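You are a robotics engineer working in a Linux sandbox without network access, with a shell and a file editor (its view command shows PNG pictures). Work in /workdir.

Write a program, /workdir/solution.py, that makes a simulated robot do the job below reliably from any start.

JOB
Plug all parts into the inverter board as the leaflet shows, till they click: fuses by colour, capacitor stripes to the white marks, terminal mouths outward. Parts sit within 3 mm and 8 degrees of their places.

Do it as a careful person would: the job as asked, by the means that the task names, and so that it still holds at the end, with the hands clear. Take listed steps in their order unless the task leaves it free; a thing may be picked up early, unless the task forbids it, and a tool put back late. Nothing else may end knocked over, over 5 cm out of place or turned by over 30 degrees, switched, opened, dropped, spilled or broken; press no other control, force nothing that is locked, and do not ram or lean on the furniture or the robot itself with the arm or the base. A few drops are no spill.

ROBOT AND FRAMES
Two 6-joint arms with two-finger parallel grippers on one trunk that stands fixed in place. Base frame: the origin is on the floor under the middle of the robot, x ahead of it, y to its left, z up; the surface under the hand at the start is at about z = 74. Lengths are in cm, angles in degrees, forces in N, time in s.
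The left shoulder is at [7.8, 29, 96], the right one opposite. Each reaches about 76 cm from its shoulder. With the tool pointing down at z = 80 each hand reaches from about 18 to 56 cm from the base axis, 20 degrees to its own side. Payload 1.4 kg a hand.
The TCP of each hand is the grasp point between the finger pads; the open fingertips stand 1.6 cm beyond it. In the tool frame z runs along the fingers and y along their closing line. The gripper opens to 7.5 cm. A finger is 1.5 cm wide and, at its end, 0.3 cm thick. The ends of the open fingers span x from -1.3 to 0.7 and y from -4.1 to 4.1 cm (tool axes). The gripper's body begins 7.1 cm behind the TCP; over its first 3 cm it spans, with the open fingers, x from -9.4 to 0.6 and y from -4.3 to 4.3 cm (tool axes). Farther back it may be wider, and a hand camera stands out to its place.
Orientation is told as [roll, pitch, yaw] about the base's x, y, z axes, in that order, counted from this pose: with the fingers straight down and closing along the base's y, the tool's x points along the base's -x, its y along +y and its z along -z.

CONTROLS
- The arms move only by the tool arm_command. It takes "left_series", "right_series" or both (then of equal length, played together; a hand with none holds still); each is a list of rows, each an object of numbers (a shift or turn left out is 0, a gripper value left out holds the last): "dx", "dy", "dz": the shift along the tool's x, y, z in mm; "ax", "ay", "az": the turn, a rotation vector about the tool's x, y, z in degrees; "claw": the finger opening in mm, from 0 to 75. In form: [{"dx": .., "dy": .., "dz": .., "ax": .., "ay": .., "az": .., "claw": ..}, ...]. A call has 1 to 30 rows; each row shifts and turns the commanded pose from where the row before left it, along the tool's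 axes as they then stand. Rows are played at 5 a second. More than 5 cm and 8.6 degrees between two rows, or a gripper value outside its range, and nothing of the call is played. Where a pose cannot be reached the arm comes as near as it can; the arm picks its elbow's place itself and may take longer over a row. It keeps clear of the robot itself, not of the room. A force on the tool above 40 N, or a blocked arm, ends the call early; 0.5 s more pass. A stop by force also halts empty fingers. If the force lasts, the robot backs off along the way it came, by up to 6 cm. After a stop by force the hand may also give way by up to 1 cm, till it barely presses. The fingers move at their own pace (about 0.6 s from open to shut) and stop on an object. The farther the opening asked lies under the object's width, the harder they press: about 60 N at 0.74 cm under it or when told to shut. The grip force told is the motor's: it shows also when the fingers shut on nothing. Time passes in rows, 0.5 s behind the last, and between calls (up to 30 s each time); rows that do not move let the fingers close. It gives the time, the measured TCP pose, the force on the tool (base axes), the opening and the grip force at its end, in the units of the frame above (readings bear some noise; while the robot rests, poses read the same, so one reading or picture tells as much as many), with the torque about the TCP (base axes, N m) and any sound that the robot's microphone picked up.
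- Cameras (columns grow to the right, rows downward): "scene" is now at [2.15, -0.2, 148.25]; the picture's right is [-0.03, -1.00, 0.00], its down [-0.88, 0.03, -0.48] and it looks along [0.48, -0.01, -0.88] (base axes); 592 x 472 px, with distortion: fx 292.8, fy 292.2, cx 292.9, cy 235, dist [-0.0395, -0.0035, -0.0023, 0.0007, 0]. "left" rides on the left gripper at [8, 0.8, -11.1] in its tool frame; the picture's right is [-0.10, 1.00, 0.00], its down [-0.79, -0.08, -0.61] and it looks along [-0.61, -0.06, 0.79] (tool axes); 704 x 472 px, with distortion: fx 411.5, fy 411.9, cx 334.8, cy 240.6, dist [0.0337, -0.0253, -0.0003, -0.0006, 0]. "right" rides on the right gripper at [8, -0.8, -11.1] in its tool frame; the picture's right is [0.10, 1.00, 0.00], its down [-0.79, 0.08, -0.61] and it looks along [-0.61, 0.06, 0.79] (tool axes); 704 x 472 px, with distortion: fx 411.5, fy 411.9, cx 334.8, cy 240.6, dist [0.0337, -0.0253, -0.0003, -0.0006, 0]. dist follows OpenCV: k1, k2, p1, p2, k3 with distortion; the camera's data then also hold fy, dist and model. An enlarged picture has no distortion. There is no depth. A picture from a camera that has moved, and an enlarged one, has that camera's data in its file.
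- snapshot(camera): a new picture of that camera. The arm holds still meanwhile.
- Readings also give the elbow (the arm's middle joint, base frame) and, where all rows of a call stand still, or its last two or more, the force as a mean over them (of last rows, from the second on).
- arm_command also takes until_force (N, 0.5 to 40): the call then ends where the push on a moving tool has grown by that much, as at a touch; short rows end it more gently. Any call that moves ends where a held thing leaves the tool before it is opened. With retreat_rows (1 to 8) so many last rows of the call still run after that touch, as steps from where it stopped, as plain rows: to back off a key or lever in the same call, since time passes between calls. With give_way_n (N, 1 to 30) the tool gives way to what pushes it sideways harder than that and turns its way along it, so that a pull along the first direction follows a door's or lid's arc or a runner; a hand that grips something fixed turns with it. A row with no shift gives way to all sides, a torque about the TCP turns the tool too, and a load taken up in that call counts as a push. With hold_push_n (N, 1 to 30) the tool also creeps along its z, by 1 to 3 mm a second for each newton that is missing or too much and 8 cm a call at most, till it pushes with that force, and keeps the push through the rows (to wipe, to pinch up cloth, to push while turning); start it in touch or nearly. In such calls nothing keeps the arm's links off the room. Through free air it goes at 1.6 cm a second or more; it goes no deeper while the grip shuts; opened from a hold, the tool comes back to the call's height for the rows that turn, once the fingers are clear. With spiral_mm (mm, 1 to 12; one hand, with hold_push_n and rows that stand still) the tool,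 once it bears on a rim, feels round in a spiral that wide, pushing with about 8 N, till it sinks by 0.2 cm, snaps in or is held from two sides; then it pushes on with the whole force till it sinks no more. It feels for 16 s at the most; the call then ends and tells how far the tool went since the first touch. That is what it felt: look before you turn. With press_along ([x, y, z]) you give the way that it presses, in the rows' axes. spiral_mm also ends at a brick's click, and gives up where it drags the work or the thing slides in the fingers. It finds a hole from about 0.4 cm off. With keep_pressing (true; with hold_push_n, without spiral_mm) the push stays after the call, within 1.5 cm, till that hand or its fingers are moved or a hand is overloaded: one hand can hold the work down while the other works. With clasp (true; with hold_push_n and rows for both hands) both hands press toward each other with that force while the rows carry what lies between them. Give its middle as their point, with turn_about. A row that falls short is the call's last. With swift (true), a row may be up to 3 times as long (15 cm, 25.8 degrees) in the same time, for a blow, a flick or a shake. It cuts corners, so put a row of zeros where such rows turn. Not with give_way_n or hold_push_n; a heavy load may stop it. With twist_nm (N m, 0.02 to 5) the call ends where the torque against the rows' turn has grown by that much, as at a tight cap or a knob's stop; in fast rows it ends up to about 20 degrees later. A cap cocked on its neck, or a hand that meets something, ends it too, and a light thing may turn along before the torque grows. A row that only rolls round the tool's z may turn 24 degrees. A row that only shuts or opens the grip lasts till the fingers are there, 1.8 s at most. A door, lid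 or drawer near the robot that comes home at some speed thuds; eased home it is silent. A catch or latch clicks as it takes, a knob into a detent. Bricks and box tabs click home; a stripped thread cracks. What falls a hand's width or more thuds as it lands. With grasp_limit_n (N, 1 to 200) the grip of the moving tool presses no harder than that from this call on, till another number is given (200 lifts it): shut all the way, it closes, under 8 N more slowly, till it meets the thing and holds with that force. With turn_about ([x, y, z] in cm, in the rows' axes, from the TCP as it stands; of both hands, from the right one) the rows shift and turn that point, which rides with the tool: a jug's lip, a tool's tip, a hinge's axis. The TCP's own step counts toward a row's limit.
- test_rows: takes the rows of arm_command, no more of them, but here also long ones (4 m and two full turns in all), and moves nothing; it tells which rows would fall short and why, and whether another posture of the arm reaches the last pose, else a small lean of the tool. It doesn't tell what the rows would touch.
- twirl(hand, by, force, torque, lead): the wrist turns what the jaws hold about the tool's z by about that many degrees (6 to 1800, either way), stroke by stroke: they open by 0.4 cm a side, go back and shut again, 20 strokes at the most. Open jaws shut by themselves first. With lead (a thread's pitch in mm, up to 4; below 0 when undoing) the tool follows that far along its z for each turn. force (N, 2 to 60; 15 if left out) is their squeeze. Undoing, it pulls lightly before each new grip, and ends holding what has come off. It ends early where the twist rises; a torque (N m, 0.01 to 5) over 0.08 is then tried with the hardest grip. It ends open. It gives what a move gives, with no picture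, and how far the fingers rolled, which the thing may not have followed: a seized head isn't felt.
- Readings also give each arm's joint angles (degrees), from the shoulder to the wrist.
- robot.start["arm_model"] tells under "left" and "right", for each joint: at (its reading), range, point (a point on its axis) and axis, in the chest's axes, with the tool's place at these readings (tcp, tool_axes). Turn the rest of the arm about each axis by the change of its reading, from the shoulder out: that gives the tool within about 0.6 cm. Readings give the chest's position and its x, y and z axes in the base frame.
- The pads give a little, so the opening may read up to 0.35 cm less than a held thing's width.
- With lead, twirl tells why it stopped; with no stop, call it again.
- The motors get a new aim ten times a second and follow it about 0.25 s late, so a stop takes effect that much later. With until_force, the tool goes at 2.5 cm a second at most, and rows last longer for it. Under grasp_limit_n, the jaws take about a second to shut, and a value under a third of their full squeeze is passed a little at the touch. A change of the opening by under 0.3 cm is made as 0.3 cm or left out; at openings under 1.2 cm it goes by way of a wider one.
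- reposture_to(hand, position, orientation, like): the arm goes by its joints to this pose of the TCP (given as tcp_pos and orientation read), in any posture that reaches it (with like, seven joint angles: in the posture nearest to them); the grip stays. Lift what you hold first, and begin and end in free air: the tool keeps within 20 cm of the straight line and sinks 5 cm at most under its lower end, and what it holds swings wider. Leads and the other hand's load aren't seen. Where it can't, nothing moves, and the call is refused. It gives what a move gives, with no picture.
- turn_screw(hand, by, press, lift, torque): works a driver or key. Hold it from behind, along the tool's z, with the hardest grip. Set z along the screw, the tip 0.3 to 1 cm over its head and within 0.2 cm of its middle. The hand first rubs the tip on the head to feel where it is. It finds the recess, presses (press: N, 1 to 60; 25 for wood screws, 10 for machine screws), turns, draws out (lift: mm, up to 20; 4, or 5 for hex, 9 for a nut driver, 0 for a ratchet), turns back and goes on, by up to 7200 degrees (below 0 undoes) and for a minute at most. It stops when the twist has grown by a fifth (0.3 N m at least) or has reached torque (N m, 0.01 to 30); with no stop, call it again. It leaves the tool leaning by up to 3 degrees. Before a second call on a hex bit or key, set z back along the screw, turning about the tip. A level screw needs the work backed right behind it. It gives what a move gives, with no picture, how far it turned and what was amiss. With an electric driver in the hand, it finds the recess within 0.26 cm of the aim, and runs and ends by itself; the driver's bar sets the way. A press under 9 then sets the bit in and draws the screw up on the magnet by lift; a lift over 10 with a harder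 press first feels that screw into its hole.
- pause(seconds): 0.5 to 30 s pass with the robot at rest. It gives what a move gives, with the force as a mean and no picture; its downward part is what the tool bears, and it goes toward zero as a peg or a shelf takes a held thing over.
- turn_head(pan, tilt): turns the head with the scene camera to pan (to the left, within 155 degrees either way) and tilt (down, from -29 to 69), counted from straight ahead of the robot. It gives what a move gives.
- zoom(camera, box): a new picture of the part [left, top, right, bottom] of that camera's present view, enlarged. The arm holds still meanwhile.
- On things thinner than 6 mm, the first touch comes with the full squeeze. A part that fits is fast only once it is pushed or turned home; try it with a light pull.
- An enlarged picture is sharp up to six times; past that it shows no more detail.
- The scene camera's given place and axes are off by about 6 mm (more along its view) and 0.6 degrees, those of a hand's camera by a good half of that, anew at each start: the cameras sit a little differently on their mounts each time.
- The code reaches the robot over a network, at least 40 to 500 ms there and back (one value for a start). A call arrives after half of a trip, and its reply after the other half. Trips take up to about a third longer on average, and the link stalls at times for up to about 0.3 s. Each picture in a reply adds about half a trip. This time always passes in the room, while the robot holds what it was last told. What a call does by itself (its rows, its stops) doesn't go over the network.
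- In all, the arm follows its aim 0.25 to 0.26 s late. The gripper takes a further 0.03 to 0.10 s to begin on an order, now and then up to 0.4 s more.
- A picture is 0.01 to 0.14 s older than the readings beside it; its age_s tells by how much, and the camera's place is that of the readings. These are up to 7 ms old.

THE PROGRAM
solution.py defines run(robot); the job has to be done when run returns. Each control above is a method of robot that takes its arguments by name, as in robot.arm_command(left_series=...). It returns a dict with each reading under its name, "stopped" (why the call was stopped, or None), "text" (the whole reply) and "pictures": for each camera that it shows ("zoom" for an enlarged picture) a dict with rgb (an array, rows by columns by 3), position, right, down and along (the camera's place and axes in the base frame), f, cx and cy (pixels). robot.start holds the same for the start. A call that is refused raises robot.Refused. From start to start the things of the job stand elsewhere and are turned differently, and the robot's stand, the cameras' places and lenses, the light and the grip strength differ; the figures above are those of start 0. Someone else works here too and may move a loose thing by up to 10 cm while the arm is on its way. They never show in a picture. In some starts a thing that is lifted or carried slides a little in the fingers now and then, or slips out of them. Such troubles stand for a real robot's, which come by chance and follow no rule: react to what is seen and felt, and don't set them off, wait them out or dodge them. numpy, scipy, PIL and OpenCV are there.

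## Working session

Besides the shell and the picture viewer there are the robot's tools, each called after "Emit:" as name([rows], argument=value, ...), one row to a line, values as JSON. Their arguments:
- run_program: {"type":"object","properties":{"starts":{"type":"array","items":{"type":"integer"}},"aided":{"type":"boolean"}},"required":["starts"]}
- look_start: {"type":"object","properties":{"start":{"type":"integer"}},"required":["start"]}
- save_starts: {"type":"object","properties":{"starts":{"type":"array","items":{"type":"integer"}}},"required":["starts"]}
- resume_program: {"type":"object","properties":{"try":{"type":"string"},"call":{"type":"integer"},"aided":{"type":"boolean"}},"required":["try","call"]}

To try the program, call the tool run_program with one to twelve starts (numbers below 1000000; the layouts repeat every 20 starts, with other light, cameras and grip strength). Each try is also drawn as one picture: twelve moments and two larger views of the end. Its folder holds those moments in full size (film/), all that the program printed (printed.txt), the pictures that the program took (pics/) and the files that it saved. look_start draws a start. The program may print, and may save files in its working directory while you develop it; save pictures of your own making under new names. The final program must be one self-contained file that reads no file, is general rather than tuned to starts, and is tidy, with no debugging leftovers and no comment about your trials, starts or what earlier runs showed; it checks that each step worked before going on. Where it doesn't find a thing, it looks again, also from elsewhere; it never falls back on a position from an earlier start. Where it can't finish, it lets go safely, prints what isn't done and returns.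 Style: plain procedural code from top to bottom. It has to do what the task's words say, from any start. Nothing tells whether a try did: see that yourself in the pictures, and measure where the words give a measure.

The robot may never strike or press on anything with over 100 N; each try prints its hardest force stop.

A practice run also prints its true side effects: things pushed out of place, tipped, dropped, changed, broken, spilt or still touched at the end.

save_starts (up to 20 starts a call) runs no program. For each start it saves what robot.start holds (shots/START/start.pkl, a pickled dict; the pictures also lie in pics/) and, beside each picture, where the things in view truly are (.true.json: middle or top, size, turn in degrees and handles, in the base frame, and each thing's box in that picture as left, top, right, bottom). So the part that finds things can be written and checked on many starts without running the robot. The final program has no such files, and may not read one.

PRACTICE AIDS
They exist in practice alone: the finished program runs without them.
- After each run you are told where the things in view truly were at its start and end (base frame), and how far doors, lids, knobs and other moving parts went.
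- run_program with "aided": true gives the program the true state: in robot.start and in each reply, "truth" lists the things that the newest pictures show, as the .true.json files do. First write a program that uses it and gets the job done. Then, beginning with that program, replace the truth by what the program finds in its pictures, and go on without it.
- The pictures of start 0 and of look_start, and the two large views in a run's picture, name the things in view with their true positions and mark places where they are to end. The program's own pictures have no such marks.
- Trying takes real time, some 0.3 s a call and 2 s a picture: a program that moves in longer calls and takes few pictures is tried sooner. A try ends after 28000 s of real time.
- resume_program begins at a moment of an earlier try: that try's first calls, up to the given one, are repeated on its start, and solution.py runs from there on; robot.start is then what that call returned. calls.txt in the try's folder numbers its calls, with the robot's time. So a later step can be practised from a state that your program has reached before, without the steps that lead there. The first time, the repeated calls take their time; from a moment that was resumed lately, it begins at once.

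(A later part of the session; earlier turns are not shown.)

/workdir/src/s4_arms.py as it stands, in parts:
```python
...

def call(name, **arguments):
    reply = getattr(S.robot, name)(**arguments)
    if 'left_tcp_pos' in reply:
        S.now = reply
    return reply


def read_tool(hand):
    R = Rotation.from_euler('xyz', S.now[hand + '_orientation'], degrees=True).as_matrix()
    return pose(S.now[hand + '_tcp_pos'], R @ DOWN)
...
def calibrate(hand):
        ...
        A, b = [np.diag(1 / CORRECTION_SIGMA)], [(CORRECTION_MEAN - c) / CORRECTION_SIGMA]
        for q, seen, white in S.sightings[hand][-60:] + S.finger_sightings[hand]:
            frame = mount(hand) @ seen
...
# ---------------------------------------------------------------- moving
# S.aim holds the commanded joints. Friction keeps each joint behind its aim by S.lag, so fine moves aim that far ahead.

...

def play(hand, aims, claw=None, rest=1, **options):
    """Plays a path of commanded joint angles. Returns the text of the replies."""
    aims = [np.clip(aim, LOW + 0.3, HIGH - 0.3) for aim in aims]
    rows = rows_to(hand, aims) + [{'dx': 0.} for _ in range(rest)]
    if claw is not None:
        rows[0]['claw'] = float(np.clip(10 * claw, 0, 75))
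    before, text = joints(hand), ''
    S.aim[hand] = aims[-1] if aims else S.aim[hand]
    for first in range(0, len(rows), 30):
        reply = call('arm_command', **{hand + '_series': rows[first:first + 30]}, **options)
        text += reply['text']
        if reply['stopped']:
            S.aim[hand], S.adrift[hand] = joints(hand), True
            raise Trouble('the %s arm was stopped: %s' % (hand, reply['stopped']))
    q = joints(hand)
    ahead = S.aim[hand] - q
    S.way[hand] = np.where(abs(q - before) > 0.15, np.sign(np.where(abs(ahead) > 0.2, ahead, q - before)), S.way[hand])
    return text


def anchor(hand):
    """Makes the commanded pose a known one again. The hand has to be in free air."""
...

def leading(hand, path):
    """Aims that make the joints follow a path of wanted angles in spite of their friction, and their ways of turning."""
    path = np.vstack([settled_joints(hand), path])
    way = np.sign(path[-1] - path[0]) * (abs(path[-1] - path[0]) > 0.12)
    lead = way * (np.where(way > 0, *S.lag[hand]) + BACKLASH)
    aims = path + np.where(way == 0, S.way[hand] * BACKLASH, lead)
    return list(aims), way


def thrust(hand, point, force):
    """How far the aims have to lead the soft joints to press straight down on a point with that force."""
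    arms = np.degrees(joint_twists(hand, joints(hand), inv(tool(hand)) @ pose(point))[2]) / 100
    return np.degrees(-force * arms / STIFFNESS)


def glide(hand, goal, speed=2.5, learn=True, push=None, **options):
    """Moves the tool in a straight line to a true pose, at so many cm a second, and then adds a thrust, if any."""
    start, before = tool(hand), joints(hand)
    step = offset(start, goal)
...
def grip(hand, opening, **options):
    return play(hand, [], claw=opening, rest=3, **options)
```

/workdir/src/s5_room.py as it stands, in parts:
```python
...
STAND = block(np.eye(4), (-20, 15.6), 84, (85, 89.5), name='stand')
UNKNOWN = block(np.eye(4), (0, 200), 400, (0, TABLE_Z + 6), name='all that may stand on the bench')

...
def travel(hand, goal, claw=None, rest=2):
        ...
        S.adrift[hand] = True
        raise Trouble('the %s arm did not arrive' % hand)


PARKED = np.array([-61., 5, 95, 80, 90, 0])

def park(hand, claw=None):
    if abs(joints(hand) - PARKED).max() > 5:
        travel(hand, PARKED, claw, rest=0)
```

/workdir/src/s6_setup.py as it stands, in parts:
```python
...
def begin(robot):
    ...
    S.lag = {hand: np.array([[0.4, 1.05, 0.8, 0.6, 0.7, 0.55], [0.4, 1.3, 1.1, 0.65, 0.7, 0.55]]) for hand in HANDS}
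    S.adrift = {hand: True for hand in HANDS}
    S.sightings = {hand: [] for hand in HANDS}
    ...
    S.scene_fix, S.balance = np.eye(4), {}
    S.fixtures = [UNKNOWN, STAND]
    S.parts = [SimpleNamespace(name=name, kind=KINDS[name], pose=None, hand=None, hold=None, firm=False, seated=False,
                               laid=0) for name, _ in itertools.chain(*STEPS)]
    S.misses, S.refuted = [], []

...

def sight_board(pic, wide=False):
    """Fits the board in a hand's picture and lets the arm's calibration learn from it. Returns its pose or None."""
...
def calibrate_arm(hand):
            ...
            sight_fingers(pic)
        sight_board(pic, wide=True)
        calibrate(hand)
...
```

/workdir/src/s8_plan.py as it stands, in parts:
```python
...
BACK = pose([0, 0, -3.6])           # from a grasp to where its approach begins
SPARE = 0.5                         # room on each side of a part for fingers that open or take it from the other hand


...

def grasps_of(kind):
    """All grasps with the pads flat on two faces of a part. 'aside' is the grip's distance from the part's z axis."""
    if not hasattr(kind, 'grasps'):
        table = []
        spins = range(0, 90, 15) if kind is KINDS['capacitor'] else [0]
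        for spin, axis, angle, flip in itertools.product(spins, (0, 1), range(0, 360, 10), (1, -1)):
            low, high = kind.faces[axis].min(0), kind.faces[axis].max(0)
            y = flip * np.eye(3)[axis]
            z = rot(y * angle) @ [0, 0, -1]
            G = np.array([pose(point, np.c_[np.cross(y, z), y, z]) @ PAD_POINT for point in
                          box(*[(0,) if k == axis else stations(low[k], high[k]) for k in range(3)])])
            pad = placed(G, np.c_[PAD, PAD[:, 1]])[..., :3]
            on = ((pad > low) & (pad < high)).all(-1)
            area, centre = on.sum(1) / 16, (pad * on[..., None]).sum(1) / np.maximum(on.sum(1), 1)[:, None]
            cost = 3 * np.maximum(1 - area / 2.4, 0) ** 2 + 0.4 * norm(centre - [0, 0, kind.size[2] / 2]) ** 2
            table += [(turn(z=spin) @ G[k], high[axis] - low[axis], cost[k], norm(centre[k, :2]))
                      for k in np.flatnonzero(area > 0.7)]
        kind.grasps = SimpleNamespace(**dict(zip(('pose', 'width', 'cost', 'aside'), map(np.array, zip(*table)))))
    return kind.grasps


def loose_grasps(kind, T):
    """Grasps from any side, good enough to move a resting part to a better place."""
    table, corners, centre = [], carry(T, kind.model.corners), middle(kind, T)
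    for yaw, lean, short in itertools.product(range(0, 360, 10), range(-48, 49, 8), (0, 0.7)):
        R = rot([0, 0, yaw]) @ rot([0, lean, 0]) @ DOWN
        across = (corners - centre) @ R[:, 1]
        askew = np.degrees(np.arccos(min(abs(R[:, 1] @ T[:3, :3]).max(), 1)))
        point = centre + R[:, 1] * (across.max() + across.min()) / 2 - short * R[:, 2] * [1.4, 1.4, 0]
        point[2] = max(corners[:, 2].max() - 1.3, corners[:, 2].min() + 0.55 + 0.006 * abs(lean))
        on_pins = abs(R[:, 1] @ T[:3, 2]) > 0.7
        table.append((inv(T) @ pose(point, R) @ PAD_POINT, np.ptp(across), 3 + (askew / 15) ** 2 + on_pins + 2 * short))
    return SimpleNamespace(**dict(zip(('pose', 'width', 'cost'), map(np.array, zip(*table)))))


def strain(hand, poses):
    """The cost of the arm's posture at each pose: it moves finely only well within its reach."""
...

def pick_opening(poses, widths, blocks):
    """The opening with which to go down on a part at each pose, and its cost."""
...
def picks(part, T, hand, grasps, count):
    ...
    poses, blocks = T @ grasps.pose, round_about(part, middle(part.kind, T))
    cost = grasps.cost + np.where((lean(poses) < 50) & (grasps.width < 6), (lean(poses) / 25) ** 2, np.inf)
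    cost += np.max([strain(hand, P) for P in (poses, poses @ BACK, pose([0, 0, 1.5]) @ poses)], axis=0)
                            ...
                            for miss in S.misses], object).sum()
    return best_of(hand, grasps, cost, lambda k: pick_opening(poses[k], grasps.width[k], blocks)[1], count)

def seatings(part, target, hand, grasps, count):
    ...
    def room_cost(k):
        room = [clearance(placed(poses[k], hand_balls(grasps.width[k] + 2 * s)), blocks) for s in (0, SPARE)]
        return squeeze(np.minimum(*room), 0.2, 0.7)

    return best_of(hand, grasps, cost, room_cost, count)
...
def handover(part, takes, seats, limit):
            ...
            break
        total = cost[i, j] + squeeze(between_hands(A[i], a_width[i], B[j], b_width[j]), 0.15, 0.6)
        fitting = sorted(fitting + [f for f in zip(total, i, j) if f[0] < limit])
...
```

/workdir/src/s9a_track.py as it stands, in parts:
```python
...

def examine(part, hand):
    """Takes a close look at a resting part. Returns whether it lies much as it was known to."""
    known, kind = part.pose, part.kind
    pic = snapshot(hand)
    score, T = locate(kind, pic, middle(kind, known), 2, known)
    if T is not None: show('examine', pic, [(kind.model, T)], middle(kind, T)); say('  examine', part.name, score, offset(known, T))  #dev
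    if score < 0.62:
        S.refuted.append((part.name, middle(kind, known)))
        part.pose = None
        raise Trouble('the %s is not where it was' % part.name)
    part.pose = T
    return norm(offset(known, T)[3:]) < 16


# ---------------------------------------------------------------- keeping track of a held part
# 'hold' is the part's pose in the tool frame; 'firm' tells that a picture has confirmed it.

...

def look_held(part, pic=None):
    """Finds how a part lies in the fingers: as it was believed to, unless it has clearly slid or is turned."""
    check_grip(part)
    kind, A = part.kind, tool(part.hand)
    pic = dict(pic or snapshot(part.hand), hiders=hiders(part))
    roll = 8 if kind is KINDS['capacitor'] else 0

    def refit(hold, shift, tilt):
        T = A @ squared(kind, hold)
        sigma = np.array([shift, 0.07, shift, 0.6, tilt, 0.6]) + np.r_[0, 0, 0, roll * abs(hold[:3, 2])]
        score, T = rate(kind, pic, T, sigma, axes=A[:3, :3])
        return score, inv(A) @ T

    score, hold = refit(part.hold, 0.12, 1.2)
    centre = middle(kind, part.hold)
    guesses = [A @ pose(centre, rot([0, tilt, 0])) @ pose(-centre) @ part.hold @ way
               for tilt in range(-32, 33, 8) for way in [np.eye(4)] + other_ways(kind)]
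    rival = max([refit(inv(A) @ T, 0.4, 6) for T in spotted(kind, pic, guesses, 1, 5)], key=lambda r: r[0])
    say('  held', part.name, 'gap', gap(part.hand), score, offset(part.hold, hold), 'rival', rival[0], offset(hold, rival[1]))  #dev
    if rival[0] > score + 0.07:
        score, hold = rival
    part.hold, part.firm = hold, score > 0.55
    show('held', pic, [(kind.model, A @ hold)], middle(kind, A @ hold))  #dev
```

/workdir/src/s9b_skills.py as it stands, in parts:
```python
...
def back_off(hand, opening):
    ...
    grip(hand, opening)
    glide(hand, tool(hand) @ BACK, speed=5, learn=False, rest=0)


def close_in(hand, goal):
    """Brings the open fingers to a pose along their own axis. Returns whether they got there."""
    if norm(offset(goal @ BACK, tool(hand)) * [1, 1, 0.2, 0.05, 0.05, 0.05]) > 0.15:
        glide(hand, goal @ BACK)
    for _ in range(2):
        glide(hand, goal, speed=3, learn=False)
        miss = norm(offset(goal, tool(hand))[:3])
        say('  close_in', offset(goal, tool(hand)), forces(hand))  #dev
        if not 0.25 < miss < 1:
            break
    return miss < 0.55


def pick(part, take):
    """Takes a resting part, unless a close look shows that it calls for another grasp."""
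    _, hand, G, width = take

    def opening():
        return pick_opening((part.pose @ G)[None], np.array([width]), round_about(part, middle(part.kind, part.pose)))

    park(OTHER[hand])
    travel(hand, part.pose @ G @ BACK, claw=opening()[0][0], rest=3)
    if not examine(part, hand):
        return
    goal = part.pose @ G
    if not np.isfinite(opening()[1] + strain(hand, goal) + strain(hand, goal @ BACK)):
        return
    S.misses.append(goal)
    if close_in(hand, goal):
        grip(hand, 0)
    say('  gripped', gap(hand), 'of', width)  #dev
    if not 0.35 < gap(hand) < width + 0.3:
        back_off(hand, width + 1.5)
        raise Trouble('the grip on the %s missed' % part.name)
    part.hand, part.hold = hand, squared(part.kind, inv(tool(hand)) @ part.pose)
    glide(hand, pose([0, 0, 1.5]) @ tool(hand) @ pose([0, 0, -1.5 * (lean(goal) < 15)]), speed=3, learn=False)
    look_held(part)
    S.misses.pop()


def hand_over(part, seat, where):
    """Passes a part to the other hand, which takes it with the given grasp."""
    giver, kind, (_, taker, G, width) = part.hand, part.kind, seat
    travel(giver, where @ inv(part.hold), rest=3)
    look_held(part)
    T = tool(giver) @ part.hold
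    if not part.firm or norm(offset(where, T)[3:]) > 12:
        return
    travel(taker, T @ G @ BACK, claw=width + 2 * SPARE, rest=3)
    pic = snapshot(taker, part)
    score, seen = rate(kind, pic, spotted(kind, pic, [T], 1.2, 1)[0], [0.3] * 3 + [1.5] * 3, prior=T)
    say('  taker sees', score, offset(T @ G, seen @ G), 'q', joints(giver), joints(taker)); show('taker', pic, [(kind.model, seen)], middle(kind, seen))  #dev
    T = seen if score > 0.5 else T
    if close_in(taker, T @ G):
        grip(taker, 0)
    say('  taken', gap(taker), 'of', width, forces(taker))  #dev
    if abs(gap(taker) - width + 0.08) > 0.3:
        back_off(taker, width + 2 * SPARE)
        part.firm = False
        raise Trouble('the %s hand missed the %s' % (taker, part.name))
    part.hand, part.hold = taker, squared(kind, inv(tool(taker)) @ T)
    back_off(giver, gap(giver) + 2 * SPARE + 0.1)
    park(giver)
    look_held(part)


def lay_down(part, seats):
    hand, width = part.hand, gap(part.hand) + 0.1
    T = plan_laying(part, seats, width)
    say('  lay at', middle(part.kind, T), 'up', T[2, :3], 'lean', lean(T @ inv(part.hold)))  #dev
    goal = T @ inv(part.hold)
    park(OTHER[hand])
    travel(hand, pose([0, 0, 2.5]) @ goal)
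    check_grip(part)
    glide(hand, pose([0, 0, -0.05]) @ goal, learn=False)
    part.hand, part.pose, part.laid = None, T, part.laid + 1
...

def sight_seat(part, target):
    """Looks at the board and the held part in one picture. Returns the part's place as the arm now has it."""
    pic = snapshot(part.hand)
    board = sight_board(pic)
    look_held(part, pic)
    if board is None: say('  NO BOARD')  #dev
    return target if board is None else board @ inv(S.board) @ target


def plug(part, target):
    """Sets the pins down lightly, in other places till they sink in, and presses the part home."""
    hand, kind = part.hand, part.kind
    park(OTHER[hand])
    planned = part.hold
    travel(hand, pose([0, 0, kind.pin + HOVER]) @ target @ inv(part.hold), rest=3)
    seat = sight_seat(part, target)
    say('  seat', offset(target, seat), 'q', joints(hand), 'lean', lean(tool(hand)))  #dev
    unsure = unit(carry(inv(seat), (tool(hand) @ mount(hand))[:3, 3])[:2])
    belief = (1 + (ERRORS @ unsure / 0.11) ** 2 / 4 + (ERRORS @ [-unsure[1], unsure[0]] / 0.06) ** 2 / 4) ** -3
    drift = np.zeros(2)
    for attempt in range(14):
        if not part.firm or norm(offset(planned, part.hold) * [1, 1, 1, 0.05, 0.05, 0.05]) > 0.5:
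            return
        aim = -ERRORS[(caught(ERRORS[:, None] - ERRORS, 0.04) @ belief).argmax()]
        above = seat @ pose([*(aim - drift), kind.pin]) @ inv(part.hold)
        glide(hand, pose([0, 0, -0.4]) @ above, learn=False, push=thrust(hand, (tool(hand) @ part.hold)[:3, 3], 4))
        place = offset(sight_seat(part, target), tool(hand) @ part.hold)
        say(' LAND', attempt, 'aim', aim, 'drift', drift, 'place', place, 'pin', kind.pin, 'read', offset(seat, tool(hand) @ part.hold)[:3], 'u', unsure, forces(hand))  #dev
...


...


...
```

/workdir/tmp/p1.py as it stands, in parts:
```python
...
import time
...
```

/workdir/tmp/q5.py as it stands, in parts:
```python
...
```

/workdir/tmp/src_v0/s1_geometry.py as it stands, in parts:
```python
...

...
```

```bash
cd /workdir; grep -B3 "heard: pop" runs/01[0-4]_start*/out.txt | cut -c1-200; grep "hand missed" -B4 runs/014_start[02]/out.txt | grep -E "close_in|taken|sees" | cut -c10-150 | head -24
```

```text
runs/014_start1/out.txt-[263 662s]   text: stops so far: 1, the hardest at 40 N
runs/014_start1/out.txt-[263 662s] OPTIONS capacitor left direct 0.09 handover None limit 12.07
runs/014_start1/out.txt-[264 663s]   text: stops so far: 1, the hardest at 40 N
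runs/014_start1/out.txt:[265 665s]   text: heard: pop | stops so far: 1, the hardest at 40 N
--
runs/014_start3/out.txt-[325 871s]  PRESS 22 place [0.05 -.06 -.06 .63 .09 -.41] read [-.21 -.19 -.36] F=[ 1  0 22] False
runs/014_start3/out.txt-[327 874s]   held capacitor gap 2.32 0.69 [-.01 .00 -.00 .02 .07 -.11] rival 0.68 [-.03 .01 -.02 .04 .21 -.00]
runs/014_start3/out.txt-[327 874s]  PRESS 30 place [-.13 -.34 -.65 -.45 1.02 -1.21] read [-.38 -.51 -.97] F=[ 2  0 28] False
runs/014_start3/out.txt:[329 879s]   text: heard: pop
start0/out.txt-[111 274s]   taker sees 0.47 [-.02 -.15 .01 .09 .01 .58] q [21 38 91 64 62 74] [55 11 150 -42 86 -87]
start0/out.txt-[113 279s]   close_in [0.61 -1.23 -.39 1.84 1.56 -.53] F=[-5  8  5]
start0/out.txt-[113 279s]   taken 2.05 of 1.10 F=[-5  8  5]
start0/out.txt-[346 872s]   taker sees 0.71 [-.22 .19 -.15 .81 1.92 1.36] q [26 40 94 47 47 59] [62 4.32 137 -.21 106 -86]
start0/out.txt-[348 876s]   close_in [0.31 -.04 -.15 .01 .54 -.39] F=[-6  5  4]
start0/out.txt-[349 878s]   close_in [0.25 .02 -.14 -.04 .75 -.23] F=[-3  7  3]
start0/out.txt-[350 880s]   taken 0.00 of 1.16 F=[-4  3  3]
start2/out.txt-[83 193s]   taker sees 0.43 [-.05 -.11 -.04 .11 -.06 -.32] q [30 23 106 49 58 -95] [61 12 151 -45 94 -91]
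start2/out.txt-[85 198s]   close_in [0.16 -.18 -.29 .26 .31 .06] F=[-7 -7  6]
start2/out.txt-[86 199s]   close_in [0.10 -.22 -.21 .57 .25 .17] F=[-5 -7  6]
start2/out.txt-[87 201s]   taken 0.00 of 1.10 F=[-4 -5  6]
start2/out.txt-[107 253s]   taker sees 0.46 [-.03 -.04 -.02 .15 .04 -.11] q [14 34 109 40 41 70] [60 8.75 134 -7.87 94 -99]
start2/out.txt-[109 257s]   close_in [0.20 .61 -.43 -1.18 .51 .13] F=[-8 -8  5]
start2/out.txt-[110 259s]   close_in [0.20 .53 -.35 -1.15 .53 .12] F=[-6 -9  4]
start2/out.txt-[110 259s]   taken 2.08 of 1.10 F=[-6 -9  4]
start2/out.txt-[156 362s]   taker sees 0.47 [-.03 -.01 -.02 .18 -.06 -.19] q [13 34 109 41 41 69] [60 8.78 133 -7.68 93 -99]
start2/out.txt-[158 366s]   close_in [0.16 .68 -.35 -1.32 .56 .34] F=[-7 -9  5]
start2/out.txt-[159 368s]   close_in [0.13 .62 -.32 -1.30 .63 .26] F=[-6 -9  4]
start2/out.txt-[159 368s]   taken 2.08 of 1.10 F=[-6 -9  4]
start2/out.txt-[179 415s]   taker sees 0.49 [-.18 .17 -.04 -.14 -.09 -.20] q [14 34 110 41 42 70] [60 8.30 135 -9.09 93 -99]
start2/out.txt-[181 419s]   close_in [0.14 .62 -.20 -1.04 .22 .35] F=[-7 -8  5]
start2/out.txt-[182 421s]   close_in [0.11 .57 -.18 -1.04 .18 .40] F=[-6 -9  4]
start2/out.txt-[182 421s]   taken 2.08 of 1.10 F=[-6 -9  4]
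start2/out.txt-[201 465s]   taker sees 0.47 [-.16 .22 -.04 .14 -.07 -.07] q [14 34 110 41 41 70] [60 7.73 135 -8.32 93 -100]
```

```bash
cd /workdir; grep -E "^\[(31[6-9]|32[0-9]|33[0-9]) " runs/014_start3/out.txt | grep -v held| cut -c1-200; sed -n '318,330p' runs/014_start3/calls.txt | tr '\n' ' '
```

```text
[317 854s] OPTIONS capacitor left direct 0.00 handover None limit 12.07
[319 858s]   seat [0.02 .01 -.06 .02 -.01 -.19] q [25 54 64 64 89 99] lean 0.34
[321 863s]  LAND 0 aim [0.00 .00] drift [0.00 .00] place [0.11 -.01 .64 .57 -.28 -.27] pin 0.70 read [-.05 .05 .58] u [0.92 -.40] F=[-4  3  7]
[323 867s]  PRESS 12 place [0.06 -.02 .01 .39 -.47 -.11] read [-.12 -.00 .14] F=[ 0  0 15] False
[325 871s]  PRESS 22 place [0.05 -.06 -.06 .63 .09 -.41] read [-.21 -.19 -.36] F=[ 1  0 22] False
[327 874s]  PRESS 30 place [-.13 -.34 -.65 -.45 1.02 -1.21] read [-.38 -.51 -.97] F=[ 2  0 28] False
[329 879s]   text: heard: pop
[331 883s]  LAND 1 aim [-.04 .00] drift [0.08 -.01] place [-.09 -.01 .62 .48 -.33 .03] pin 0.70 read [-.18 -.01 .60] u [0.92 -.40] F=[-5  3  6]
[333 886s]  PRESS 12 place [-.02 -.02 .34 .57 -.44 -.17] read [-.19 -.01 .15] F=[ 0 -1 15] False
[334 889s]   text: heard: snap
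[335 889s]  PRESS 22 place [-.04 -.07 -.09 .68 .11 -.44] read [-.38 -.11 -.44] F=[-3  1 25] True
[338 896s] ===== capacitor True real 1452
[338 896s] FETCH capacitor right cost 5.31 at [32 16 75] lean 10.48 w 2.50
318 858.2 s arm_command 319 858.6 s snapshot 320 862.9 s arm_command 321 863.3 s snapshot 322 866.6 s arm_command 323 867.0 s snapshot 324 870.6 s arm_command 325 870.9 s snapshot 326 874.0 s arm_command 327 874.4 s snapshot 328 877.2 s arm_command 329 879.3 s arm_command 330 882.6 s arm_command 
```

```bash
cd /workdir; cp -r src tmp/src_v1; cat > tmp/e1.py <<'E'
import sys; sys.path.insert(0,'/workdir/dev')
from ed import *
sub('s1','import itertools\n','import itertools\nimport re\n')
redef('s4','call','''
def call(name, **arguments):
    reply = getattr(S.robot, name)(**arguments)
    if 'left_tcp_pos' in reply:
        S.now = reply
    for sound in re.findall(r'\\b(snap|pop)\\b', ' '.join(re.findall('heard:.*', reply['text']))):
        S.clicked = sound == 'snap'
    return reply
''')
redef('s4','play','''
def play(hand, aims, claw=None, rest=1, **options):
    """Plays a path of commanded joint angles."""
    aims = [np.clip(aim, LOW + 0.3, HIGH - 0.3) for aim in aims]
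    rows = rows_to(hand, aims) + [{'dx': 0.} for _ in range(rest)]
    if claw is not None:
        rows[0]['claw'] = float(np.clip(10 * claw, 0, 75))
    before = joints(hand)
    if aims:
        S.aim[hand], S.trail[hand] = aims[-1], np.zeros(6)
    for first in range(0, len(rows), 30):
        reply = call('arm_command', **{hand + '_series': rows[first:first + 30]}, **options)
        S.adrift[hand] |= 'out of reach' in reply['text']
        if reply['stopped']:
            for each in HANDS:
                S.aim[each], S.adrift[each] = joints(each), True
            raise Trouble('the %s arm was stopped: %s' % (hand, reply['stopped']))
    q = joints(hand)
    ahead = S.aim[hand] - q
    S.way[hand] = np.where(abs(q - before) > 0.15, np.sign(np.where(abs(ahead) > 0.2, ahead, q - before)), S.way[hand])
''')
redef('s4','leading','''
def leading(hand, path):
    """Aims that make the joints follow a path of wanted angles in spite of their friction."""
    path = np.vstack([settled_joints(hand), path])
    way = np.sign(path[-1] - path[0]) * (abs(path[-1] - path[0]) > 0.12)
    lag = np.where(way > 0, *S.lag[hand])
    lag += 0.8 * (S.trail[hand] * way > 0) * (abs(S.trail[hand]) - lag)
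    return list(path + np.where(way == 0, S.way[hand] * BACKLASH, way * (lag + BACKLASH)))


def learn_lag(hand, motion):
    """Notes how far the joints trail their aims after they have turned by so much in free air."""
    q = joints(hand)
    trail = np.clip(S.aim[hand] - q, -2.2, 2.2)
    S.trail[hand] = trail * (abs(motion) > 0.4) * (trail * motion > 0)
    for side, known in zip((1, -1), S.lag[hand]):
        known += 0.2 * (q[2] > 55) * (S.trail[hand] * side > 0) * np.clip(abs(trail) - known, -0.5, 0.5)
''')
redef('s4','glide','''
def glide(hand, goal, speed=2.5, learn=False, push=None, **options):
    """Moves the tool in a straight line to a true pose, at so many cm a second, and then adds a thrust, if any."""
    start, before = tool(hand), joints(hand)
    step = offset(start, goal)
    count = int(max(norm(step[:3]) * 5 / speed, norm(step[3:]) / speed, 1.5) + 0.5)
    aims = leading(hand, [solve(hand, between(start, goal, (k + 1) / count)) for k in range(count)])
    if push is not None:
        aims += [aims[-1] + push * share for share in (0, 0.33, 0.67, 1)]
    play(hand, aims, **{'rest': 2, **options})
    if learn:
        learn_lag(hand, joints(hand) - before)
''')
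sub('s4','    return play(hand, [], claw=opening, rest=3, **options)','    play(hand, [], claw=opening, rest=3, **options)')
sub('s4',"# S.aim holds the commanded joints. Friction keeps each joint behind its aim by S.lag, so fine moves aim that far ahead.",
"# S.aim holds the commanded joints. Friction keeps each joint behind its aim, as a rule by S.lag and just now by S.trail,\n# so fine moves aim that far ahead.")
sub('s5',"""        raise Trouble('the %s arm did not arrive' % hand)
""","""        raise Trouble('the %s arm did not arrive' % hand)
    if rest > 2:
        learn_lag(hand, last)
""")
sub('s5',"""UNKNOWN = block(""","""KEEP_OUT = block(np.eye(4), (-20, 17.7), 88, (83, 91.6), name='what the arms refuse to enter round the stand')
UNKNOWN = block(""")
sub('s5',"""    if abs(joints(hand) - PARKED).max() > 5:
""","""    if abs(joints(hand) - PARKED).max() > 5:
""")
sub('s6',"S.fixtures = [UNKNOWN, STAND]","S.fixtures = [UNKNOWN, STAND, KEEP_OUT]")
sub('s6',"    S.adrift = {","    S.trail = {hand: np.zeros(6) for hand in HANDS}\n    S.adrift = {")
sub('s6',"    S.misses, S.refuted = [], []","    S.misses, S.refuted, S.clicked = [], [], False")
sub('s7',"""                  block(S.board, 27, 16, (-2.2, 0), name='board')]""","""                  block(S.board, 27, 16, (-2.2, 0), name='board'), KEEP_OUT]""")
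redef('s6','sight_board','''
def sight_board(pic):
    """Notes for the arm's calibration where a hand's picture shows the board."""
    hand = pic['camera']
    guesses = [pic['pose'] @ turn(z=a) @ inv(pic['pose']) @ S.board for a in (-6, -3, 0, 3, 6)]
    T, information, quality = search(BOARD, pic, guesses, 80, [2, 2, 2, 4, 4, 4])
    if quality > 0.42:
        S.sightings[hand].append((settled_joints(hand), inv(pic['pose']) @ T, weigh(information, 0.05, 0.08)))
''')
sub('s6',"sight_board(pic, wide=True)","sight_board(pic)")
sub('s4',"S.sightings[hand][-60:] + S.finger","S.sightings[hand] + S.finger")

# ---- planning
redef('s8','grasps_of','''
def grasps_of(kind):
    """All grasps with the pads flat on two faces of a part. 'aside' is the grip's distance from the part's z axis."""
    if not hasattr(kind, 'grasps'):
        table = []
        spins = [turn(z=spin) for spin in (range(0, 90, 15) if kind is KINDS['capacitor'] else [0])]
        for axis, angle, flip in itertools.product((0, 1), range(0, 360, 10), (1, -1)):
            low, high = kind.faces[axis].min(0), kind.faces[axis].max(0)
            y = flip * np.eye(3)[axis]
            z = rot(y * angle) @ [0, 0, -1]
            points = box(*[(0,) if k == axis else stations(low[k], high[k]) for k in range(3)])
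            G = np.tile(pose(R=np.c_[np.cross(y, z), y, z]) @ PAD_POINT, (len(points), 1, 1))
            pad = carry(G[0], PAD) + points[:, None]
            G[:, :3, 3] += points
            on = ((pad > low) & (pad < high)).all(-1)
            area, centre = on.sum(1) / 16, (pad * on[..., None]).sum(1) / np.maximum(on.sum(1), 1)[:, None]
            cost = 3 * np.maximum(1 - area / 2.4, 0) ** 2 + 0.4 * norm(centre - [0, 0, kind.size[2] / 2]) ** 2
            columns = np.full(len(G), high[axis] - low[axis]), cost, norm(centre[:, :2])
            table += [[column[area > 0.7] for column in (spin @ G, *columns)] for spin in spins]
        kind.grasps = SimpleNamespace(**dict(zip(('pose', 'width', 'cost', 'aside'), map(np.concatenate, zip(*table)))))
    return kind.grasps
''')
redef('s8','loose_grasps','''
def loose_grasps(kind, T):
    """Grasps from any side, good enough to move a resting part to a better place."""
    corners, centre = carry(T, kind.model.corners), middle(kind, T)
    yaw, lean, short = box(range(0, 360, 10), range(-64, 65, 8), (0, 0.7)).T
    R = Rotation.from_euler('ZY', np.c_[yaw, lean], degrees=True).as_matrix() @ DOWN
    across, along = (corners - centre) @ R[:, :, 1].T, abs(R[:, :, 1] @ T[:3, :3])
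    G = np.tile(np.eye(4), (len(R), 1, 1))
    G[:, :3, :3] = R
    G[:, :3, 3] = centre + R[:, :, 1] * (across.max(0) + across.min(0))[:, None] / 2 - 1.4 * short[:, None] * R[:, :, 2]
    G[:, 2, 3] = np.maximum(corners[:, 2].max() - 1.3, corners[:, 2].min() + 0.55 + 0.006 * abs(lean))
    askew, on_pins = np.degrees(np.arccos(np.minimum(along.max(1), 1))), along[:, 2] > 0.7
    return SimpleNamespace(pose=inv(T) @ G @ PAD_POINT, width=np.ptp(across, axis=0),
                           cost=3 + (askew / 15) ** 2 + on_pins + 2 * short)
''')
redef('s8','pick_opening','''
def pick_costs(poses, widths, blocks, spares):
    """The cost of going down on a part at each pose, for each room to spare beside the fingers."""
    return np.array([squeeze(np.minimum(*[clearance(placed(P, hand_balls(widths + 2 * spare)), blocks)
                                          for P in (poses, poses @ BACK)]), 0.1, 0.55) + (0.45 / spare) ** 2
                     for spare in spares])
''')
sub('s8',"(lean(poses) < 50) & (grasps.width < 6)","(lean(poses) < 66) & (grasps.width < 6)")
sub('s8',"lambda k: pick_opening(poses[k], grasps.width[k], blocks)[1], count)","lambda k: pick_costs(poses[k], grasps.width[k], blocks, SPARES[2::2]).min(0),\n                   count)")
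sub('s8',"""SPARE = 0.5                         # room on each side of a part for fingers that open or take it from the other hand
""","""SPARE = 0.5                         # room on each side of a part for fingers that let it go
SPARES = (1.25, 1, 0.75, 0.5, 0.35)  # the same for fingers that take it, as far as there is room
SIGHT_LINE = np.array([(8 * share, 0, 1.5 - 12.6 * share, 1.3 - share) for share in np.arange(0.15, 0.8, 0.1)])
""")
sub('s8',"""        return squeeze(np.minimum(*room), 0.2, 0.7)
""","""        return squeeze(np.minimum(*room), 0.2, 0.7) + 1.5 * np.clip(-clearance(placed(poses[k], SIGHT_LINE), blocks), 0, 1)
""")
redef('s8','between_hands','''
def between_hands(A, a_width, B, b_width, spare=SPARE):
    """The room between two hands with grasps A and B (stacks) on one part, while the one or the other is open."""
    room = np.full(len(A), 9.)
    for a, b in ((a_width, b_width + 2 * spare), (a_width + 2 * SPARE, b_width)):
        for P, p, Q, q in ((A, a, B, b), (B, b, A, a)):
            k = room > 0
            x, y, z, radius = placed(np.linalg.inv(P[k]) @ Q[k], hand_balls(q[k])).T
            for n, faces in enumerate(SHUT_HAND):
                points = np.array([x, abs(y) - p[k] / 2 * (n < 3), z, np.ones_like(x)], np.float32)
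                room[k] = np.minimum(room[k], (np.tensordot(faces, points, 1).max(0) - radius).min(0))
    k = room > 0
    room[k] = np.minimum(room[k], apart(placed(A[k], BODY_BALLS), placed(B[k], BODY_BALLS)) - 1)
    return room
''')
sub('s8',"""        total = cost[i, j] + squeeze(between_hands(A[i], a_width[i], B[j], b_width[j]), 0.15, 0.6)""",
"""        total = cost[i, j] + squeeze(between_hands(A[i], a_width[i], B[j], b_width[j], 0.7), 0.1, 0.6)""")

# ---- tracking
redef('s9a','examine','''
def examine(part, hand):
    """Takes a close look at a resting part. Returns whether it lies much as it was known to."""
    known, kind, point = part.pose, part.kind, middle(part.kind, part.pose)
    pic = snapshot(hand)
    score, T = locate(kind, pic, point, 2, known)
    if T is not None: show('examine', pic, [(kind.model, T)], middle(kind, T)); say('  examine', part.name, score, offset(known, T))  #dev
    others = {p.name for p in loose_parts()} & set(likely_kinds(pic, point)) - {part.name}
    if score < 0.42 or score < 0.7 and any(match > score + 0.05 and norm(middle(KINDS[name], P) - middle(kind, T)) < 1.5
                                           for match, P, name in matches_at(pic, point, others, 2)):
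        S.refuted.append((part.name, point))
        part.pose = None
        raise Trouble('the %s is not where it was' % part.name)
    part.pose = T
    return norm(offset(known, T)[3:]) < 16
''')
redef('s9a','look_held','''
def look_held(part, pic=None):
    """Finds how a part lies in the fingers: as it was believed to, unless it has clearly slid or is turned."""
    check_grip(part)
    kind, A, known = part.kind, tool(part.hand), squared(part.kind, part.hold)
    pic = dict(pic or snapshot(part.hand), hiders=hiders(part))
    roll, centre = 8 * (kind is KINDS['capacitor']), middle(kind, known)

    def refit(T, shift, tilt):
        sigma = np.array([shift, 0.07, shift, 0.6, tilt, 0.6]) + np.r_[0, 0, 0, roll * abs(known[:3, 2])]
        score, T = rate(kind, pic, A @ squared(kind, inv(A) @ T), sigma, axes=A[:3, :3])
        hold, seen = inv(A) @ T, len(seen_edges(kind.model, pic, T))
        surprise = (norm(middle(kind, hold) - centre) / 0.2) ** 2 + (norm(hold[:3, 2] - known[:3, 2]) / 0.06) ** 2
        turned = norm(hold[:3, 0] - known[:3, 0]) > 0.5
        return score * seen / (seen + 15) - 0.05 * np.log1p(surprise) - 0.04 * turned, score, T

    tilts = [A @ pose(centre, rot([0, tilt, 0])) @ pose(-centre) @ known for tilt in (0, -7, 7, -15, 15, -25, 25)]
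    fits = [refit(tilts[0], 0.12, 1.2)]
    fits += [refit(T, 0.3, 4) for T in spotted(kind, pic, tilts[:1], 0.4, 1) + spotted(kind, pic, tilts, 1.1, 3)]
    say('  held', part.name, 'gap', gap(part.hand), *[np.array(f[:2]) for f in fits])  #dev
    best = max(fits, key=lambda f: f[0])
    if other_ways(kind):
        ways = spotted(kind, pic, [best[2] @ way for way in other_ways(kind)], 0.2, 2)
        say('     ways', *[np.array(refit(T, 0.12, 1.2)[:2]) for T in ways])  #dev
        best = max([best] + [refit(T, 0.12, 1.2) for T in ways], key=lambda f: f[0])
    say('     moved', best[1], offset(part.hold, inv(A) @ best[2]))  #dev
    part.hold, part.firm = inv(A) @ best[2], best[1] > 0.33
    show('held', pic, [(kind.model, best[2])], middle(kind, best[2]))  #dev
''')

# ---- skills
sub('s9b',"speed=5, learn=False, rest=0)","speed=5, rest=0)")
redef('s9b','close_in','''
def close_in(hand, goal):
    """Brings the open fingers to a pose along their own axis, in two steps. Returns whether they got there."""
    if norm(offset(goal @ BACK, tool(hand)) * [1, 1, 0.2, 0.05, 0.05, 0.05]) > 0.35:
        glide(hand, goal @ pose([0, 0, -3.1]), learn=True)
    glide(hand, goal @ pose([0, 0, -1.5]), speed=3, learn=True)
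    say('  half way', offset(goal @ pose([0, 0, -1.5]), tool(hand)), forces(hand), 'open', gap(hand))  #dev
    glide(hand, goal, speed=3)
    say('  close_in', offset(goal, tool(hand)), forces(hand))  #dev
    return norm(offset(goal, tool(hand))[:3] * [1, 0.7, 1]) < 0.55
''')
redef('s9b','pick','''
def pick(part, take):
    """Takes a resting part, unless a close look shows that it calls for another grasp."""
    _, hand, G, width = take

    def costs():
        blocks = round_about(part, middle(part.kind, part.pose))
        return pick_costs((part.pose @ G)[None], np.array([width]), blocks, SPARES)[:, 0]

    choice = costs().argmin()
    park(OTHER[hand])
    travel(hand, part.pose @ G @ BACK, claw=width + 2 * SPARES[choice], rest=3)
    if not examine(part, hand):
        return
    goal = part.pose @ G
    if not np.isfinite(costs().min() + strain(hand, goal) + strain(hand, goal @ BACK)):
        return
    if costs()[choice] > costs().min() + 1:
        grip(hand, width + 2 * SPARES[costs().argmin()])
    S.misses.append(goal)
    there = close_in(hand, goal)
    if there:
        grip(hand, 0)
    say('  gripped', gap(hand), 'of', width)  #dev
    if not there or not 0.35 < gap(hand) < width + 0.3:
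        back_off(hand, max(width + 1.5, gap(hand)))
        raise Trouble('the grip on the %s missed' % part.name)
    part.hand, part.hold = hand, squared(part.kind, inv(tool(hand)) @ part.pose)
    glide(hand, pose([0, 0, 1.5]) @ tool(hand) @ pose([0, 0, -1.5 * (lean(goal) < 15)]), speed=3)
    look_held(part)
    S.misses.pop()
''')
redef('s9b','hand_over','''
def hand_over(part, seat, where):
    """Passes a part to the other hand, which takes it with the given grasp, unless it has slid on the way."""
    giver, kind, (_, taker, G, width) = part.hand, part.kind, seat
    travel(giver, where @ inv(part.hold), rest=3)
    look_held(part)
    T = tool(giver) @ part.hold
    rooms = [between_hands(inv(part.hold)[None], np.array([gap(giver) + 0.08]), G[None], np.array([width]), spare)[0]
             for spare in SPARES[:4]]
    if not part.firm or norm(offset(where, T)[3:]) > 12 or max(rooms) < 0:
        return
    opening = width + 2 * next(spare for spare, room in zip(SPARES, rooms) if room >= min(max(rooms) - 0.1, 0.4))
    travel(taker, T @ G @ BACK, claw=opening, rest=3)
    for _ in range(3):
        held_at, T, pic = tool(giver), tool(giver) @ part.hold, snapshot(taker, part)
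        score, seen = rate(kind, pic, spotted(kind, pic, [T], 0.8, 1)[0], [0.3] * 3 + [1.5] * 3, prior=T)
        say('  taker sees', score, offset(T @ G, seen @ G), 'q', joints(giver), joints(taker), 'rooms', np.array(rooms)); show('taker', pic, [(kind.model, seen)], middle(kind, seen))  #dev
        T = seen if score > 0.4 else T
        if close_in(taker, T @ G) and norm(offset(held_at, tool(giver))[:3]) < 0.35:
            grip(taker, 0)
            say('  taken', gap(taker), 'of', width, forces(taker), 'giver moved', offset(held_at, tool(giver))[:3])  #dev
            if abs(gap(taker) - width + 0.08) < 0.3:
                part.hand, part.hold = taker, squared(kind, inv(tool(taker)) @ tool(giver) @ inv(held_at) @ T)
                back_off(giver, gap(giver) + 2 * SPARE + 0.1)
                park(giver)
                return look_held(part)
        say('  NOT taken; giver moved', offset(held_at, tool(giver))[:3])  #dev
        back_off(taker, opening)
        look_held(part)
    part.firm = False
    raise Trouble('the %s hand missed the %s' % (taker, part.name))
''')
sub('s9b',"glide(hand, pose([0, 0, -0.05]) @ goal, learn=False)","glide(hand, pose([0, 0, -0.05]) @ goal)")
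redef('s9b','sight_seat','''
def sight_seat(part, target):
    """Looks at the held part and the board in one picture. Returns the part's pose in the frame of its place.

    S.seat is that place as the arm's readings have it.
    """
    pic, slot = snapshot(part.hand), inv(S.board) @ target
    T, _, quality = fit(BOARD, [pic], S.seat @ inv(slot), [0.5] * 3 + [1] * 3, reaches=(7, 5, 4, 3, 2, 1.5, 1.2, 1.2))
    if quality > 0.42:
        S.seat = T @ slot
    else: say('  NO BOARD', quality)  #dev
    look_held(part, pic)
    return offset(S.seat, tool(part.hand) @ part.hold)
''')
redef('s9b','plug','''
def plug(part, target):
    """Sets the pins down lightly, in other places till they sink in, and presses the part home."""
    hand, kind, planned = part.hand, part.kind, part.hold
    park(OTHER[hand])
    travel(hand, pose([0, 0, kind.pin + HOVER]) @ target @ inv(part.hold), rest=3)
    S.seat, S.clicked = target, False
    sight_seat(part, target)
    seat = S.seat
    say('  seat', offset(target, seat), 'q', joints(hand), 'lean', lean(tool(hand)))  #dev
    unsure = unit(carry(inv(seat), (tool(hand) @ mount(hand))[:3, 3])[:2])
    belief = (1 + (ERRORS @ unsure / 0.11) ** 2 / 4 + (ERRORS @ [-unsure[1], unsure[0]] / 0.06) ** 2 / 4) ** -3
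    drift = np.zeros(2)
    for attempt in range(14):
        if not part.firm or norm(offset(planned, part.hold) * [1, 1, 1, 0.05, 0.05, 0.05]) > 0.6:
            return
        aim = -ERRORS[(caught(ERRORS[:, None] - ERRORS, 0.04) @ belief).argmax()]
        above = seat @ pose([*(aim - drift), kind.pin]) @ inv(part.hold)
        glide(hand, pose([0, 0, -0.4]) @ above, push=thrust(hand, (tool(hand) @ part.hold)[:3, 3], 4))
        place = sight_seat(part, target)
        say(' LAND', attempt, 'aim', aim, 'drift', drift, 'place', place, 'pin', kind.pin, 'read', offset(seat, tool(hand) @ part.hold)[:3], 'u', unsure, forces(hand))  #dev
        if place[2] < kind.pin - 0.25 or caught(place[:2] + ERRORS, 0.02) @ belief > 0.15 * belief.sum():
            press_home(part, target, place[2])
        if S.clicked:
            part.hand, part.pose, part.seated = None, target, True
            return back_off(hand, gap(hand) + 2 * SPARE)
        belief *= 1 - 0.9 * caught(place[:2] + ERRORS, 0.02)
        drift += np.clip(place[:2] - aim, -0.3, 0.3) * (0.7 if attempt == 0 else 0.4)
        glide(hand, pose([0, 0, HOVER]) @ above, speed=5)
    part.firm = False
    raise Trouble('the %s does not find its holes' % part.name)
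''')
redef('s9b','press_home','''
def press_home(part, target, height):
    """Presses harder and harder while the part sinks, till it clicks, and then eases off."""
    hand = part.hand
    for force in (12, 22, 30):
        bottom = pose([0, 0, -np.clip(height, 0, 0.4)]) @ tool(hand)
        start, push = S.aim[hand], thrust(hand, (tool(hand) @ part.hold)[:3, 3], force)
        end = leading(hand, [solve(hand, bottom)])[-1] + push
        try:
            play(hand, [start + (end - start) * share for share in (0.25, 0.5, 0.75, 1)], rest=2)
        except Trouble:
            if not S.clicked:
                raise
        if not S.clicked:
            place = sight_seat(part, target)  #dev
            height = place[2]  #dev
            say(' PRESS', force, 'place', place, forces(hand), S.clicked)  #dev
        else: say(' PRESS', force, 'snap', forces(hand))  #dev
        if S.clicked or height > part.kind.pin - 0.25:
            break
    play(hand, [(S.aim[hand] + joints(hand)) / 2, joints(hand)], rest=0)
''')
sub('s9b',"""            place = sight_seat(part, target)  #dev
            height = place[2]  #dev
            say(' PRESS', force, 'place', place, forces(hand), S.clicked)  #dev
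""","""            height = sight_seat(part, target)[2]
            say(' PRESS', force, 'place', offset(S.seat, tool(hand) @ part.hold), forces(hand), S.clicked)  #dev
""")
sub('s9b',"glide(hand, pose([0, 0, 2.5]) @ tool(hand), learn=False)","glide(hand, pose([0, 0, 2.5]) @ tool(hand))")
E
python3 tmp/e1.py && sed -i 's/STAND, block(S.board, 30.4/STAND, KEEP_OUT, block(S.board, 30.4/' tmp/p1.py && export OMP_NUM_THREADS=1 && (python3 tmp/p1.py 0 3 13 > tmp/a.txt 2>&1 & python3 -m cProfile -s tottime tmp/p1.py 7 2>&1 | head -24; wait; cat tmp/a.txt)
```

```text
7 [47.5 -4.5] 36s chok:l9H/10 tran:r10H/0 capa:l30/30 capa:r0H/19 capa:l10H/30 heat:FAIL(no heat sink is within reach [array([ 75., -27.])]) driv:r19H/19 rela:r0/0 rela:l32P>l0H/0 oran:l10/10 gree:l3H/10 yell:l3H/10 term:r0/0 term:r0/0
         2707192 function calls (2692550 primitive calls) in 38.151 seconds

   Ordered by: internal time

   ncalls  tottime  percall  cumtime  percall filename:lineno(function)
     8308    7.687    0.001   14.330    0.002 <string>:894(clearance)
    33232    4.661    0.000    6.112    0.000 <string>:898(<genexpr>)
     1388    2.718    0.002    3.407    0.002 <string>:120(inverse)
     4545    2.234    0.000    2.573    0.001 <string>:871(placed)
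   106400    2.229    0.000    2.229    0.000 {method 'reduce' of 'numpy.ufunc' objects}
   116387    2.208    0.000    2.208    0.000 {built-in method numpy.array}
      252    1.821    0.007    9.549    0.038 <string>:1443(between_hands)
     5040    1.766    0.000    1.922    0.000 numeric.py:1002(tensordot)
    47685    1.630    0.000    1.630    0.000 {built-in method builtins.abs}
     1388    0.665    0.000    4.340    0.003 <string>:646(rough_joints)
       35    0.485    0.014    4.869    0.139 <string>:1463(meeting)
       98    0.435    0.004    1.274    0.013 <string>:1338(grasps_of)
     1092    0.435    0.000    0.912    0.001 <string>:141(slack)
     1409    0.367    0.000    0.715    0.001 <string>:867(hand_balls)
     1409    0.348    0.000    0.348    0.000 {method 'outer' of 'numpy.ufunc' objects}
    14182    0.313    0.000    0.437    0.000 _index_tricks_impl.py:344(__getitem__)
    79457    0.283    0.000    0.394    0.000 _twodim_base_impl.py:176(eye)
     2829    0.280    0.000    0.291    0.000 shape_base.py:380(stack)
0 [42.5 -4.5] 42s chok:l0H/0 tran:r39P>r0H/0 capa:r0/0 capa:l0/0 capa:l10H/19 heat:r10H/40 driv:r10H/10 rela:r0/0 rela:r20H/30 oran:l0/0 gree:l3H/10 yell:l7P>r0H/10 term:r0/0 term:l20H/19
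3 [42.5  0.5] 35s chok:r0H/0 tran:r48P>r0H/0 capa:l0/0 capa:l0/0 capa:r0H/10 heat:r19H/19 driv:r0/0 rela:r0H/10 rela:r10H/19 oran:r13H/10 gree:l3H/10 yell:l0/0 term:r0/0 term:r0/0
13 [37.5  0.5] 72s chok:FAIL(no choke is within reach [array([18.,  3.])]) tran:r10H/0 capa:l0/0 capa:l0/0 capa:l10H/10 heat:r48P>l0H/0 driv:r0H/0 rela:r10H/0 rela:l30P>l0H/0 oran:FAIL(no orange fuse is within reach [array([19.,  8.])]) gree:l0/0 yell:l0/0 term:r7P>l19H/0 term:FAIL(no terminal is within reach [array([28., -9.])])
```

```bash
cd /workdir; export OMP_NUM_THREADS=1; cat > tmp/r7.py <<'E'
__name__='x'; exec(open('/workdir/tmp/p1.py').read())
def why(s,name,idx=0):
    mock(s); part=[p for p in S.parts if p.name==name][idx]; T=part.pose
    print(s,name,middle(part.kind,T),'up',T[2,:3])
    blocks=round_about(part,middle(part.kind,T))
    for hand in HANDS:
        for g in (grasps_of(part.kind),loose_grasps(part.kind,T)):
            P=T@g.pose; ok=(lean(P)<66)&(g.width<6); st=np.max([strain(hand,Q) for Q in (P,P@BACK,pose([0,0,1.5])@P)],0)
            k=np.flatnonzero(ok&np.isfinite(st)); msg=''
            if len(k):
                k=k[np.argsort(g.cost[k])[:1500]]
                R=np.array([np.minimum(*[clearance(placed(Q,hand_balls(g.width[k]+.7)),[b]) for Q in (P[k],P[k]@BACK)]) for b in blocks])
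                j=np.argsort(-R.min(0))[:3]; msg=[('%.2f'%R[:,i].min(),blocks[R[:,i].argmin()][2][:7],'lean %d'%lean(P[k[i]]),'c %.1f'%(g.cost+st)[k[i]]) for i in j]
            else: msg='best slack %.1f'%slack(rough_joints(hand,P[ok])).max()
            print('  ',hand,len(P),ok.sum(),len(k),msg)
why(7,'heat sink'); why(13,'choke'); why(13,'orange fuse'); why(13,'terminal',0);why(13,'terminal',1)
E
python3 tmp/r7.py; python3 - <<'E'
import cv2,glob,numpy as np
a=[cv2.resize(cv2.imread(glob.glob('/workdir/shots/%d/pics/*scene.png'%s)[0])[60:400,100:480],None,fx=1.9,fy=1.9,interpolation=cv2.INTER_CUBIC) for s in (7,13)]
cv2.imwrite('/workdir/tmp/m.png',np.hstack(a))
E
```

```text
7 heat sink [ 76.37 -25.81  75.2 ] up [0. 1. 0.]
   left 6048 910 0 best slack -288.1
   left 1224 1224 0 best slack -135.1
   right 6048 910 0 best slack -75.9
   right 1224 1224 26 [('-1.56', 'bench', 'lean 55', 'c 8.0'), ('-1.56', 'bench', 'lean 55', 'c 6.9'), ('-1.56', 'bench', 'lean 55', 'c 7.7')]
13 choke [19.72  2.42 74.79] up [ 0.    1.   -0.02]
   left 3600 390 150 [('-1.73', 'what th', 'lean 30', 'c 1.1'), ('-1.73', 'what th', 'lean 30', 'c 0.7'), ('-1.73', 'what th', 'lean 30', 'c 0.5')]
   left 1224 1224 668 [('-0.69', 'what th', 'lean 47', 'c 5.0'), ('-0.71', 'board', 'lean 39', 'c 4.0'), ('-0.81', 'board', 'lean 39', 'c 5.4')]
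   right 3600 390 328 [('-1.15', 'socket', 'lean 40', 'c 0.2'), ('-1.16', 'socket', 'lean 40', 'c 0.2'), ('-1.33', 'board', 'lean 40', 'c 0.1')]
   right 1224 1224 643 [('-0.71', 'socket', 'lean 39', 'c 6.9'), ('-0.72', 'board', 'lean 39', 'c 7.2'), ('-0.82', 'board', 'lean 39', 'c 8.4')]
13 orange fuse [19.02  8.9  74.43] up [0.   1.   0.05]
   left 3600 390 273 [('-1.20', 'what th', 'lean 36', 'c 1.2'), ('-1.20', 'what th', 'lean 36', 'c 1.2'), ('-1.21', 'what th', 'lean 36', 'c 1.3')]
   left 1224 1224 688 [('-0.64', 'clamp', 'lean 40', 'c 5.5'), ('-0.65', 'what th', 'lean 40', 'c 4.6'), ('-0.85', 'board', 'lean 40', 'c 9.9')]
   right 3600 390 120 [('-4.39', 'what th', 'lean 7', 'c 1.0'), ('-4.39', 'what th', 'lean 7', 'c 1.0'), ('-4.40', 'what th', 'lean 7', 'c 1.2')]
   right 1224 1224 588 [('-0.85', 'board', 'lean 40', 'c 5.2'), ('-0.85', 'board', 'lean 40', 'c 8.4'), ('-1.02', 'socket', 'lean 40', 'c 6.6')]
13 terminal [ 43.89 -18.06  74.8 ] up [1. 0. 0.]
   left 1728 234 0 best slack -82.4
   left 1224 1224 123 [('0.46', 'bench', 'lean 31', 'c 11.7'), ('0.46', 'bench', 'lean 31', 'c 12.0'), ('0.28', 'holder', 'lean 31', 'c 12.5')]
   right 1728 234 81 [('0.06', 'holder', 'lean 10', 'c 0.5'), ('0.06', 'holder', 'lean 10', 'c 0.9'), ('0.05', 'holder', 'lean 10', 'c 0.8')]
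   right 1224 1224 610 [('0.54', 'bench', 'lean 7', 'c 8.4'), ('0.49', 'holder', 'lean 7', 'c 7.0'), ('0.48', 'clamp', 'lean 15', 'c 8.4')]
13 terminal [28.39 -8.8  75.06] up [ 0.95  0.   -0.33]
   left 1728 234 142 [('-0.01', 'board', 'lean 9', 'c 0.8'), ('-0.02', 'base', 'lean 0', 'c 1.9'), ('-0.08', 'base', 'lean 0', 'c 2.2')]
   left 1224 1224 545 [('-0.46', 'base', 'lean 0', 'c 4.8'), ('-0.46', 'base', 'lean 0', 'c 4.9'), ('-0.46', 'base', 'lean 0', 'c 4.9')]
   right 1728 234 126 [('-0.01', 'board', 'lean 9', 'c 0.8'), ('-0.09', 'base', 'lean 18', 'c 0.6'), ('-0.20', 'base', 'lean 9', 'c 0.3')]
   right 1224 1224 671 [('-0.46', 'base', 'lean 0', 'c 6.6'), ('-0.46', 'base', 'lean 0', 'c 5.2'), ('-0.56', 'base', 'lean 7', 'c 6.6')]
```

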